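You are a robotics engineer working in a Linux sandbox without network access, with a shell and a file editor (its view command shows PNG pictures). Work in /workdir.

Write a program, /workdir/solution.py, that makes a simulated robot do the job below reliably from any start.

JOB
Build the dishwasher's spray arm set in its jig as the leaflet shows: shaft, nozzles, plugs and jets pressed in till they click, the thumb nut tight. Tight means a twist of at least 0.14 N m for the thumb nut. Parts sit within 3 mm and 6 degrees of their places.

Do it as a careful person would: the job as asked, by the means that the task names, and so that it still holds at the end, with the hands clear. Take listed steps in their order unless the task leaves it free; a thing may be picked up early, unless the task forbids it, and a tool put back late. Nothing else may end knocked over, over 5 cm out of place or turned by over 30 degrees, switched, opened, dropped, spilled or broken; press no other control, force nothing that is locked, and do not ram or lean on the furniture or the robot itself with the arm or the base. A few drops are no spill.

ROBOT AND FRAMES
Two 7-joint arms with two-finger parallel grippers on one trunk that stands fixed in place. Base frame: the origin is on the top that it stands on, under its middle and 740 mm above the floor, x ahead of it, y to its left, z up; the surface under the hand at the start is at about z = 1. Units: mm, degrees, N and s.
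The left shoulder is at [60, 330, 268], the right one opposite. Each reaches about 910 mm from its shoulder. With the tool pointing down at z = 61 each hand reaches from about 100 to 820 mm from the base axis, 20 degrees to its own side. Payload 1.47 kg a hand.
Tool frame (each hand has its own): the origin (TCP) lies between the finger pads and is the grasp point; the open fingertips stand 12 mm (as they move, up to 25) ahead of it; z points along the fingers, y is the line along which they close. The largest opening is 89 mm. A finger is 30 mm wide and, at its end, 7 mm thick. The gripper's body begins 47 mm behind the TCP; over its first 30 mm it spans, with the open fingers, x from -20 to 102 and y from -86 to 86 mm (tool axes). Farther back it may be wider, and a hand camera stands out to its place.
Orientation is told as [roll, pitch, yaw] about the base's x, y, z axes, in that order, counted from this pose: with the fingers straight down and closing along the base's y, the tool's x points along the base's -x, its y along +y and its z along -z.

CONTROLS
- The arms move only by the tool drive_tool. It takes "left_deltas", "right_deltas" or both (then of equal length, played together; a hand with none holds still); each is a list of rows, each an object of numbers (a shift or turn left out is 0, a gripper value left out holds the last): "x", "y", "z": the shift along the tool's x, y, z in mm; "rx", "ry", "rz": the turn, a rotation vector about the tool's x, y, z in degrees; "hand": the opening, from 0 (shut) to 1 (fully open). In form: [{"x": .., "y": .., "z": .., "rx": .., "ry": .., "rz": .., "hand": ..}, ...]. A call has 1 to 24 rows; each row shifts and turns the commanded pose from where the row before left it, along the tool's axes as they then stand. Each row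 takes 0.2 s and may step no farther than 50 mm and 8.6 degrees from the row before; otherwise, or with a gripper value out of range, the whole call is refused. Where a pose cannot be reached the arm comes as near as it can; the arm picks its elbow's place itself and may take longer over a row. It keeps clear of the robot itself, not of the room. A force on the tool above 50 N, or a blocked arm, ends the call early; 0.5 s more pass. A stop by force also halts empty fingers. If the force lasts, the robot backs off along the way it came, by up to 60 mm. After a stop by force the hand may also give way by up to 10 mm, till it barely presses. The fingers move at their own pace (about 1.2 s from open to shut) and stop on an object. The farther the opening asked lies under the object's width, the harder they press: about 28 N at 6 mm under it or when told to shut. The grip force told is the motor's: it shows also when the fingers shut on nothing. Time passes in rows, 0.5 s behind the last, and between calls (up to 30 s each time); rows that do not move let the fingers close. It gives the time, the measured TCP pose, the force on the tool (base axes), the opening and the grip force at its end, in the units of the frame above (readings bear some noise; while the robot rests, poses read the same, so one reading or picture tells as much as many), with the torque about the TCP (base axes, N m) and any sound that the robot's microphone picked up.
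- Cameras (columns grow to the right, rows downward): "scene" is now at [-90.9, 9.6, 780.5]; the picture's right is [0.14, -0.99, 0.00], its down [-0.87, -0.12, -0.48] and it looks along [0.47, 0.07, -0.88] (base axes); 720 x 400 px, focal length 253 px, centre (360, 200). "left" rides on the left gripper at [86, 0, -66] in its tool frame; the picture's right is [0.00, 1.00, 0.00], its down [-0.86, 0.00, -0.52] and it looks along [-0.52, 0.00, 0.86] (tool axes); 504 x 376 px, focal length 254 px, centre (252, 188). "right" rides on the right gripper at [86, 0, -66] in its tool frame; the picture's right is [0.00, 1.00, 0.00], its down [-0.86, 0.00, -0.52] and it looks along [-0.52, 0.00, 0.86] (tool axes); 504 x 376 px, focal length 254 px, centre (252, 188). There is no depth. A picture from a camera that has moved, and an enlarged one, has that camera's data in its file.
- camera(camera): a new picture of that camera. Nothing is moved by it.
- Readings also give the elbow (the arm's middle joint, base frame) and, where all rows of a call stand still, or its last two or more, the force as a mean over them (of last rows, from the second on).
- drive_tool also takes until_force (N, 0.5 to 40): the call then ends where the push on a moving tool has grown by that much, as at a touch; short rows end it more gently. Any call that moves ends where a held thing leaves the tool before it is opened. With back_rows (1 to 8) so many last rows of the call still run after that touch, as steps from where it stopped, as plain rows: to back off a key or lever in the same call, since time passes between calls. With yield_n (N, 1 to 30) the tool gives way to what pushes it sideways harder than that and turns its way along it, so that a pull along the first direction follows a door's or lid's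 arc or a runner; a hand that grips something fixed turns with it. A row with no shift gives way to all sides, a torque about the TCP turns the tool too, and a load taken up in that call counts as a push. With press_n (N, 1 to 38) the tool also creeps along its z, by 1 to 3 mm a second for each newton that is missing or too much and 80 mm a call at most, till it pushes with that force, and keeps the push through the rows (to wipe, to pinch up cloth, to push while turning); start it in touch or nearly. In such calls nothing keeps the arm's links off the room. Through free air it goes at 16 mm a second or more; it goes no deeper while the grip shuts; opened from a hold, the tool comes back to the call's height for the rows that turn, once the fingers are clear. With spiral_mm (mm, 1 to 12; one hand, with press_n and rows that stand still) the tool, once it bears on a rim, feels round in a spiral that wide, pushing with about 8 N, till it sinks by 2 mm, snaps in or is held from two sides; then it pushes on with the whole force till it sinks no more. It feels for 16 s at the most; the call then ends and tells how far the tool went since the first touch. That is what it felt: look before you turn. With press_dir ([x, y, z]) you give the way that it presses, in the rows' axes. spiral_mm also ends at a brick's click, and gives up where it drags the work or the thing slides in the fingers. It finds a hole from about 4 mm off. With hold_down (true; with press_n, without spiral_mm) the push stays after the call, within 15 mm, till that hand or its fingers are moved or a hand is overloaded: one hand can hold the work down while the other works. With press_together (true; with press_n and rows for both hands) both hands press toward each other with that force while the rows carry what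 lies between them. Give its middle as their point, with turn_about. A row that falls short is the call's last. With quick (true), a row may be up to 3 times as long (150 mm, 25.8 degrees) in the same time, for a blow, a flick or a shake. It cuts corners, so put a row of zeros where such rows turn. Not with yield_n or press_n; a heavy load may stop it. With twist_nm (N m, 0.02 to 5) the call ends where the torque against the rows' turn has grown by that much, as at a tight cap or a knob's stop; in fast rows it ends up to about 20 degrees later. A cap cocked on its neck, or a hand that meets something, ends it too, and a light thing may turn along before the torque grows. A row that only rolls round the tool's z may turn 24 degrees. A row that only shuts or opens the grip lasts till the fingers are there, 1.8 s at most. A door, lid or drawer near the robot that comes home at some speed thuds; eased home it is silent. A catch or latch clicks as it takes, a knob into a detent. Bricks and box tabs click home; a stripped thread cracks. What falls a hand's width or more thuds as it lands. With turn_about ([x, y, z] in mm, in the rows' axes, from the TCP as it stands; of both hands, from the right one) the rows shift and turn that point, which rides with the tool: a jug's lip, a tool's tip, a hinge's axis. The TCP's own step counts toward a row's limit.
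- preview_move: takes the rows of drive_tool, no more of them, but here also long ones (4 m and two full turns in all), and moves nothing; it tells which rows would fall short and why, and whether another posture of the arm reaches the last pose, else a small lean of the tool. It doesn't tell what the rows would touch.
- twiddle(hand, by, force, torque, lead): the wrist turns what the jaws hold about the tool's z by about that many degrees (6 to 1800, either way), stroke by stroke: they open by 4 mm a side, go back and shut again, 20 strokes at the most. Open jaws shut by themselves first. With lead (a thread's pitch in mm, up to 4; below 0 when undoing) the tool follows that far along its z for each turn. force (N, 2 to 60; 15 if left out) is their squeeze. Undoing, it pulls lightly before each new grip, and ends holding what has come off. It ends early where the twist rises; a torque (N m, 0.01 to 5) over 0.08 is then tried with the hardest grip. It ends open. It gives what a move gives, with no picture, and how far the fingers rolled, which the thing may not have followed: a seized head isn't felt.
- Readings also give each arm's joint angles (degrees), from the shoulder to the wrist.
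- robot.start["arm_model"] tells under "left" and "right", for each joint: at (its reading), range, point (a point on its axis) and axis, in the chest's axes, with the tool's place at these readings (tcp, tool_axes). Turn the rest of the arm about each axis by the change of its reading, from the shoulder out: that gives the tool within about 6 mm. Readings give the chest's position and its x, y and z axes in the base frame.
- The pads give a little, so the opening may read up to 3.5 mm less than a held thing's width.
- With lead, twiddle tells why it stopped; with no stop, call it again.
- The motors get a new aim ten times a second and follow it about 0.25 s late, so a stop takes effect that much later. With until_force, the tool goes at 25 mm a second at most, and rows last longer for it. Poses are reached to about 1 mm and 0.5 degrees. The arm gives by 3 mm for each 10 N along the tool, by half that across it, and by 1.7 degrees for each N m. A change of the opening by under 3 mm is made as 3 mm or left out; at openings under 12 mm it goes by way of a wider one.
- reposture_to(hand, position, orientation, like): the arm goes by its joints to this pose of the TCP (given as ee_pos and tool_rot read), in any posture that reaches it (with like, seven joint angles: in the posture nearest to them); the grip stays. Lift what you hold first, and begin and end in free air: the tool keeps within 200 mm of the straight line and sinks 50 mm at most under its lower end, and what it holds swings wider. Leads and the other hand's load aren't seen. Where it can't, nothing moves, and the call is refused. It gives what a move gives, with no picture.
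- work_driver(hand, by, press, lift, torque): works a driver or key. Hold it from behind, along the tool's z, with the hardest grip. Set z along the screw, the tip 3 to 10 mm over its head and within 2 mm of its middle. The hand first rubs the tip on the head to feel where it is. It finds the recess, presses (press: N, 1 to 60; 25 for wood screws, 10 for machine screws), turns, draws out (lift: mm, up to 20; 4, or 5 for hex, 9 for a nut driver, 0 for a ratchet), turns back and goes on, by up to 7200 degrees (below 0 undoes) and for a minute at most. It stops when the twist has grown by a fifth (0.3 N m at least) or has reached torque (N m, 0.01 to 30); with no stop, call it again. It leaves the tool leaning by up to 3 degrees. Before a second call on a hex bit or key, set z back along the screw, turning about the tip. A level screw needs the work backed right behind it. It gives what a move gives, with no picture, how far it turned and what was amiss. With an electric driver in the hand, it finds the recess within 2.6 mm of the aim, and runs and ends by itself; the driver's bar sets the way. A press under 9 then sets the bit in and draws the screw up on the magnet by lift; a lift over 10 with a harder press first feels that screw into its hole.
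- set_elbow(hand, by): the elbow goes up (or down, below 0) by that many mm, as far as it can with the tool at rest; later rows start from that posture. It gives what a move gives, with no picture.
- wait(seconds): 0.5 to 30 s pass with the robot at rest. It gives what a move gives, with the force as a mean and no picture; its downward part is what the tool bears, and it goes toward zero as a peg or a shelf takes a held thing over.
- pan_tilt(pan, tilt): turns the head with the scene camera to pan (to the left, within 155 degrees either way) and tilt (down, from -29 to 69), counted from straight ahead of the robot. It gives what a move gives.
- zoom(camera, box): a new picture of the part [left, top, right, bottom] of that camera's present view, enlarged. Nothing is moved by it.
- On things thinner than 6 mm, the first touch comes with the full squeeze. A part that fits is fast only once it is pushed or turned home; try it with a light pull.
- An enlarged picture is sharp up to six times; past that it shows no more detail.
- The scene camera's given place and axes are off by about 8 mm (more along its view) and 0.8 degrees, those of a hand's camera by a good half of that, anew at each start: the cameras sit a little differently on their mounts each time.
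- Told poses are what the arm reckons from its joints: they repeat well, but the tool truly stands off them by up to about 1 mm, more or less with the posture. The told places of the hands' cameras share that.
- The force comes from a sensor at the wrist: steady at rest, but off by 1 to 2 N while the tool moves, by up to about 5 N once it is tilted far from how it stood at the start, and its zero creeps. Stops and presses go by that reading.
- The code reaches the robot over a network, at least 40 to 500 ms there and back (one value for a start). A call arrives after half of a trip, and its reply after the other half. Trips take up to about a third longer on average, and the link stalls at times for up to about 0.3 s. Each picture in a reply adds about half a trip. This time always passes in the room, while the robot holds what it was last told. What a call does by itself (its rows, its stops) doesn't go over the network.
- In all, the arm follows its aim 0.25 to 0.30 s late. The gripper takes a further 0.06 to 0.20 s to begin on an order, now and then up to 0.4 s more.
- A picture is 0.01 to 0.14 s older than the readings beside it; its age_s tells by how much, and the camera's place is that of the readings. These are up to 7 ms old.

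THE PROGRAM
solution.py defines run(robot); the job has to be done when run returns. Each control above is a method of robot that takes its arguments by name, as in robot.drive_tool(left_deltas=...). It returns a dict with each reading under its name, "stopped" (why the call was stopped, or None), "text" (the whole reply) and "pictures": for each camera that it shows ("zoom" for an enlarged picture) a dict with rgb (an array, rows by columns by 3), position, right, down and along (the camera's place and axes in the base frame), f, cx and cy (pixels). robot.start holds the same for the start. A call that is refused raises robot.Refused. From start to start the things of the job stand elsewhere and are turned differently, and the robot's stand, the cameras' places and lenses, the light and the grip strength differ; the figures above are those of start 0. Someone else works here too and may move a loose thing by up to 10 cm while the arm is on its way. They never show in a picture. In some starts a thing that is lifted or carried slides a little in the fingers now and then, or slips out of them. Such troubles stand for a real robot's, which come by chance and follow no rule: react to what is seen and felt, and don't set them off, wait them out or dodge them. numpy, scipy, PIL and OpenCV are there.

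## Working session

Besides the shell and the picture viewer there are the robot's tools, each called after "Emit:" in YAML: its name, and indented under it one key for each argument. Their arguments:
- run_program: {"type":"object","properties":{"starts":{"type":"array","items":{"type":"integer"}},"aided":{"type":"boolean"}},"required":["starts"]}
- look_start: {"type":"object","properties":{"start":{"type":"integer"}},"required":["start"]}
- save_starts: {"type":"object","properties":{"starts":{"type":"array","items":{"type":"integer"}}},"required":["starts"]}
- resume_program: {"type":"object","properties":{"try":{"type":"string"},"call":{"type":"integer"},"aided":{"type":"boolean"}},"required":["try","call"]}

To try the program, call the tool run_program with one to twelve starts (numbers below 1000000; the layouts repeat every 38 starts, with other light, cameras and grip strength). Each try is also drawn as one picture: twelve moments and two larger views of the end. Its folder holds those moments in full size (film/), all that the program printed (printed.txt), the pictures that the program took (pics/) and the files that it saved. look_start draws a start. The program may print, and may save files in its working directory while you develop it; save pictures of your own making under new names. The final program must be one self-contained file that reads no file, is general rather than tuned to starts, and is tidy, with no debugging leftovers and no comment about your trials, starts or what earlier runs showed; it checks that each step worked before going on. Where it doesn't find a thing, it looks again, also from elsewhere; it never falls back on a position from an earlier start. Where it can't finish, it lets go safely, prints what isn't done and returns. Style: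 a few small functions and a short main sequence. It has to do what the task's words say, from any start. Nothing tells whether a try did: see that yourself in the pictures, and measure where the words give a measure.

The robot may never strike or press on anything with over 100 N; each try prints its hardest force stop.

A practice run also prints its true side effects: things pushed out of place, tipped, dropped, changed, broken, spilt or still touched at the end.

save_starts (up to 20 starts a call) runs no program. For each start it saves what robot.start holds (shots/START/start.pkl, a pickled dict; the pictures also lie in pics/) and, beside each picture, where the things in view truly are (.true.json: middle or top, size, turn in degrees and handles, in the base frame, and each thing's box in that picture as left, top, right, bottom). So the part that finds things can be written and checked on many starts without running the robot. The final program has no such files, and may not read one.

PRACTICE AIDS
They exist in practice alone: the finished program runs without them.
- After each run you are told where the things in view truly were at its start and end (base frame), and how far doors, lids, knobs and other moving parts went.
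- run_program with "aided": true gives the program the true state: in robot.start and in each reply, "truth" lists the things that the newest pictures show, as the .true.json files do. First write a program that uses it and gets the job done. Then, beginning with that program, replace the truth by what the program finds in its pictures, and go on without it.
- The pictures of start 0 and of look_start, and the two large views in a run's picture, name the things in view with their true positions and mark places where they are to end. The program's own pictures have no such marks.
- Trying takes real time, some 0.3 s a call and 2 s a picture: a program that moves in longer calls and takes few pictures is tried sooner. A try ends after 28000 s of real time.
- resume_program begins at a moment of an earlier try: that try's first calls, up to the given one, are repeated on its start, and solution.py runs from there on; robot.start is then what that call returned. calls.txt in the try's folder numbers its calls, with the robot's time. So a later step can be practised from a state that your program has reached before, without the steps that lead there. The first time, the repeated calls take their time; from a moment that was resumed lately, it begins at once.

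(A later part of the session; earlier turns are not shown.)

View /tmp/m.png

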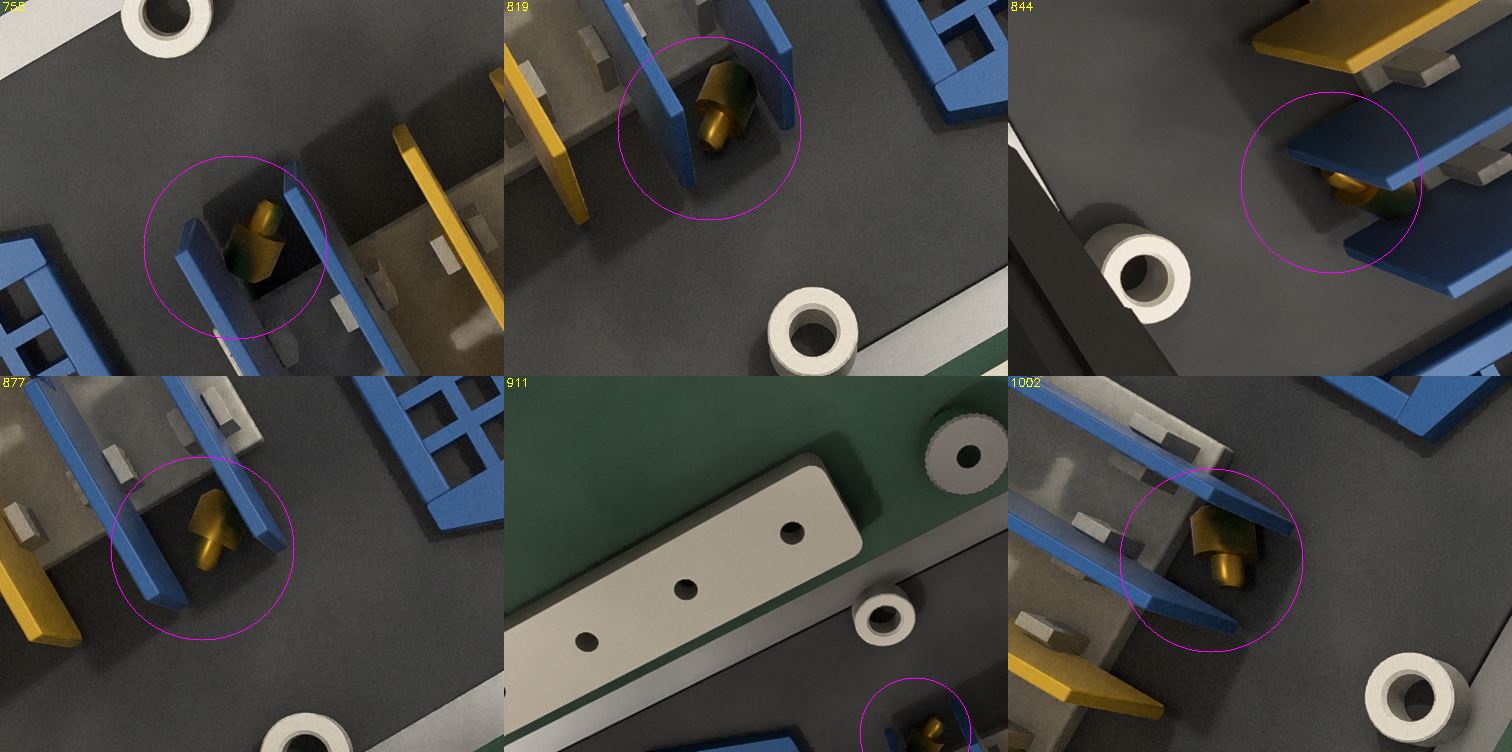

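View /tmp/ends.png

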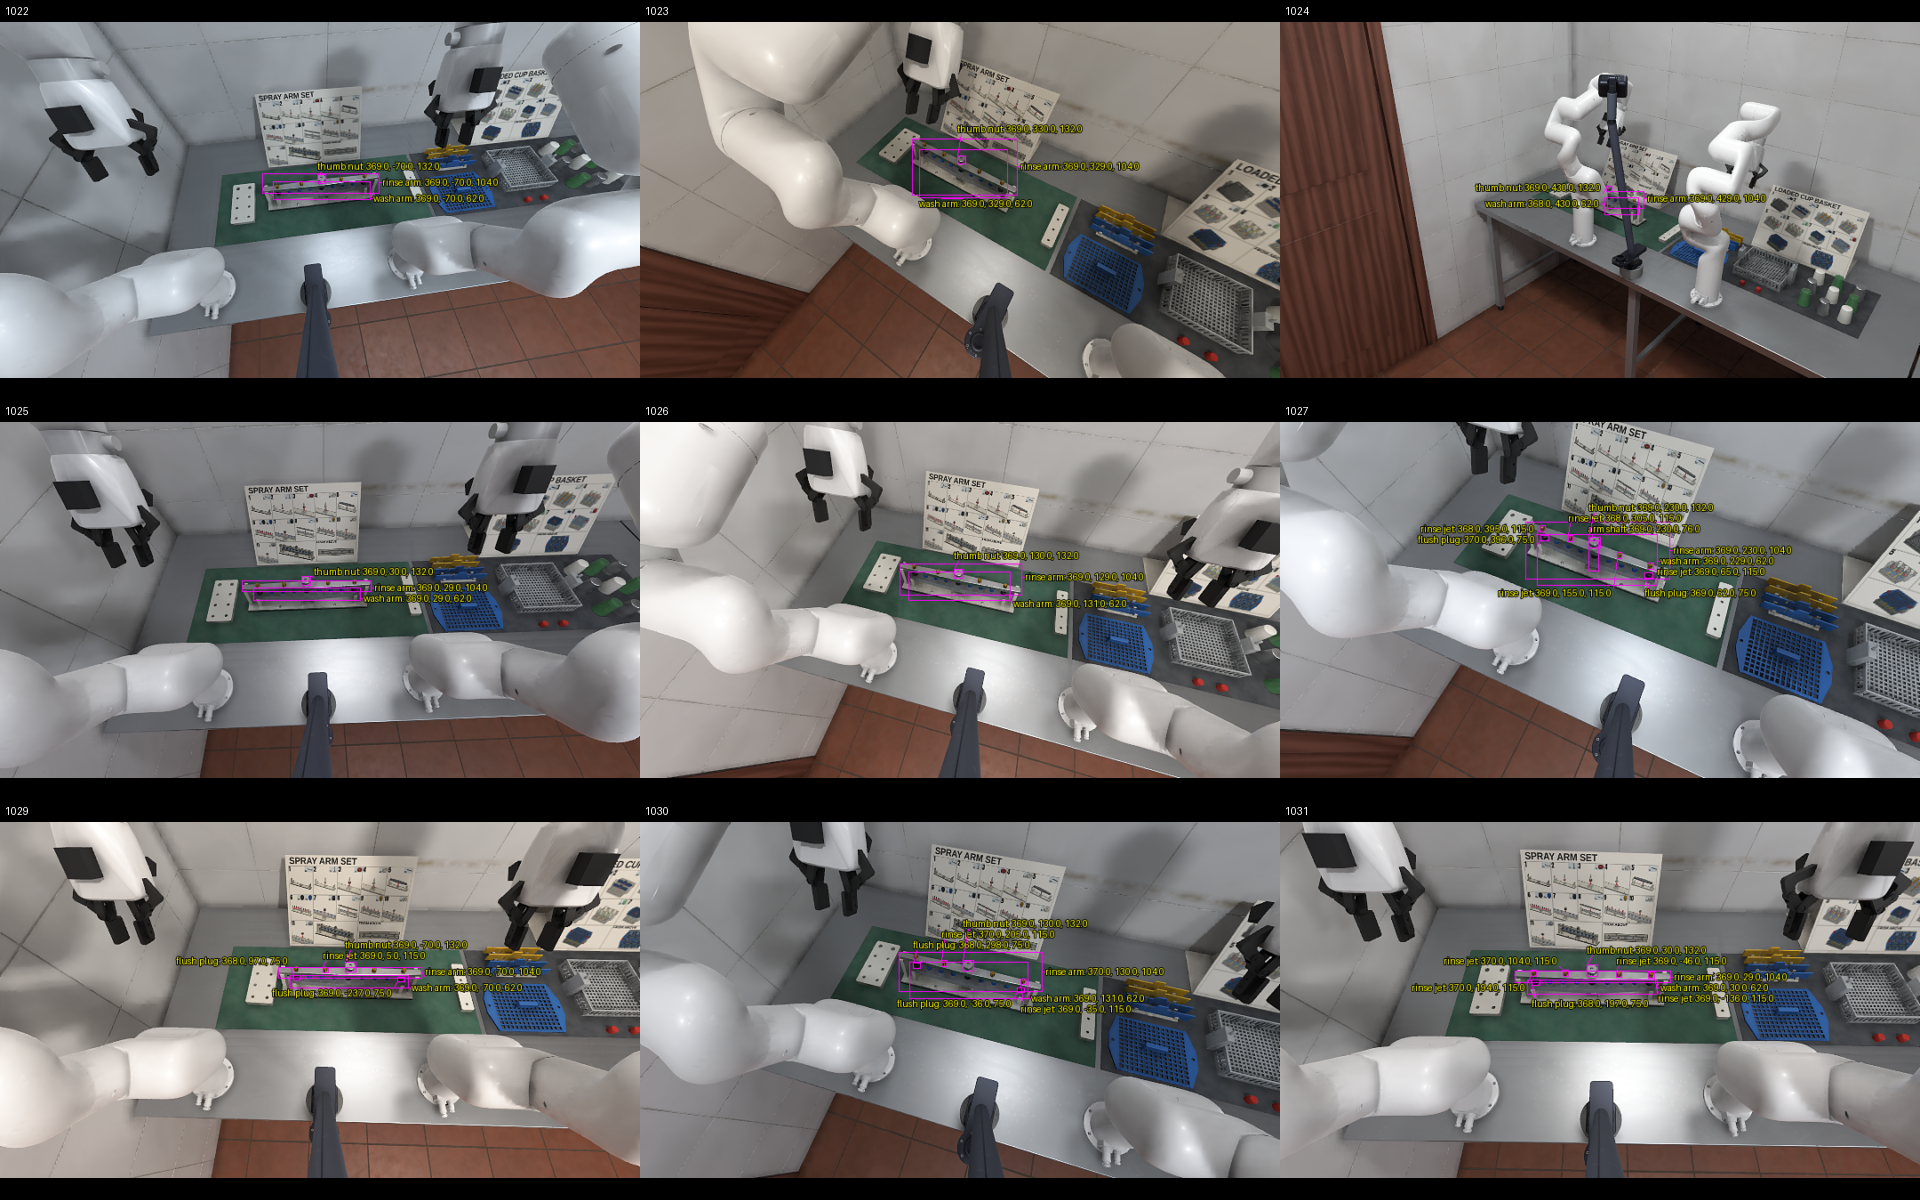

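```bash
cd /workdir; cmp solution.py runs/041_start1031/solution.py && echo identical; grep -n -i -E "open\(|truth|pickle|\.save|imwrite|trial|debug|start [0-9]" solution.py; sed -n 1572,1680p solution.py; tail -4 runs/041_start1031/calls.txt; for s in 1022 1023 1024 1025 1026 1027 1029 1030 1031; do echo $s $(grep -B1 twiddle runs/041_start$s/calls.txt | awk '{print $2}' | tr '\n' ' '); done
```

```text
identical

def come_down(bench, seat, tool, width):
    """Lowers an empty hand onto a seat till it touches, or is at the pose `tool` in the part's axes; gives the arm."""
    poses = [seat.home @ frame(z=turn) @ tool for turn in range(0, 360, 30)]
    option = bench.begin(bench.rank([Option([raised(pose, seat.depth + 15), seat.lowest(pose)]) for pose in poses], width), width)
    bench.drive(option.arm, option.poses[1], 1, until_force=4 if seat.kind in PRESSED_IN else 8)
    return option.arm


def push_home(bench, seat):
    """Pushes a part down with the fingertips, shut or astride the shaft; tells whether it is home then."""
    width, clicks = 0 if seat.kind in PRESSED_IN else 18, bench.clicks
    arm = come_down(bench, seat, frame((0, 0, seat.kind.shape.height + fingertip(width)), x=180), width)
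    if seat.kind in PRESSED_IN:
        shove(bench, arm, 31)
    bench.drive(arm, raised(arm.pose, 75), 15)
    return bench.clicks > clicks or is_in(bench, seat)


def settle(bench, seat):
    """Makes sure of a part that was let go at its seat and helps it home if need be; tells whether it is there."""
    if seat.kind in PRESSED_IN:
        return seat.fast or (is_in(bench, seat, seat.depth) and push_home(bench, seat))
    if seat.kind is not NUT:
        return is_in(bench, seat) or push_home(bench, seat)
    if not seat.fast and is_in(bench, seat, seat.depth):
        arm = come_down(bench, seat, raised(grasp(NUT), 6), NUT.width + ROOM)
        return tighten(bench, arm, seat, 6) and is_in(bench, seat)
    return seat.fast


def attempt(bench, seat, arms):
    """One go at filling a seat with one of these arms; tells whether it is filled now."""
    for arm in bench.arms:
        if arm.held:
            seat.tried = False
            put_down(bench, arm, arms)
    if not seat.tried:
        arm = pick(bench, bench.find(seat.kind), arms)
        if arm not in arms or min(tilt_of(arm.pose), tilt_of(arm.hold)) < 173:
            return False
        try:
            set_in(bench, arm, seat)
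        except NoWay:
            arms[:] = [other for other in arms if other is not arm] or arms
            raise
    if not settle(bench, seat):
        seat.tried = False
        bench.forget(Thing(seat.kind, raised(seat.home, seat.depth)))
        raise Failed(f'the {seat.kind.name} is not in its seat')
    return True


def mount(bench, seat):
    """Fetches a part and mounts it, trying again when something goes amiss; gives the mounted part."""
    arms = [arm for arm in bench.arms if ways_in(bench, seat, inverse(grasp(seat.kind)), [arm])]
    for tries in range(16):
        bench.whim = 1.5 * max(0, tries - 2)
        try:
            if attempt(bench, seat, arms):
                bench.things.append(Thing(seat.kind, seat.home, mounted=True))
                return bench.things[-1]
        except Failed as failure:
            print(f'Setback: {failure}')
            if isinstance(failure, Missing):
                break
    raise Failed(f'the {seat.kind.name} and the parts after it are not mounted')


def build(bench):
    def stack(kind, height):
        return mount(bench, Seat(kind, shaft, (0, 0, height), SHAFT.shape.height - height))

    def fill(kind, bar, holes):
        for hole in holes:
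            mount(bench, Seat(kind, bar, (0, hole, bar.kind.shape.height - STEM), STEM))

    shaft = mount(bench, Seat(SHAFT, bench.jig, (0, 0, 14), 12))
    stack(RING, 20)
    stack(BUSH, 28)
    wash_arm = stack(WASH_ARM, 38)
    fill(PLUG, wash_arm, (-167, 167))
    fill(NOZZLE, wash_arm, (-45, 45, -85, 85, -125, 125))
    stack(SLEEVE, 58)
    rinse_arm = stack(RINSE_ARM, 82)
    fill(JET, rinse_arm, (-75, -165, 75, 165))
    stack(BUSH, 98)
    stack(NUT, 108)


def stand_clear(bench):
    """Puts down whatever is still held, and parks both arms."""
    for arm in bench.arms:
        try:
            if arm.held:
                put_down(bench, arm, bench.arms)
            bench.park(arm)
        except Failed as failure:
            print(f'The {arm.name} hand stays where it is: {failure}')


def run(robot):
    bench = Bench(robot)
    try:
        bench.survey()
        build(bench)
    except Failed as failure:
        print(f'Not done: {failure}')
    stand_clear(bench)
737 1502.9 s drive_tool
738 1504.5 s reposture_to
739 1504.6 s zoom
740 1506.8 s reposture_to
1022 1398.1 1461.9 1523.6 1558.5
1023 1325.3 1391.0 1454.4 1479.4
1024 1102.9 1167.8 1230.8 1256.3
1025 1167.2 1231.0 1292.9 1318.0
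1026 1952.1 2016.4 2079.3 2115.1
1027 1542.5 1607.2 1670.2 1705.6
1029 1185.1 1251.9 1315.9 1341.4
1030 1153.9 1222.2 1286.6 1311.4
1031 1297.6 1364.5 1428.0 1464.3 1484.7 1498.4
```

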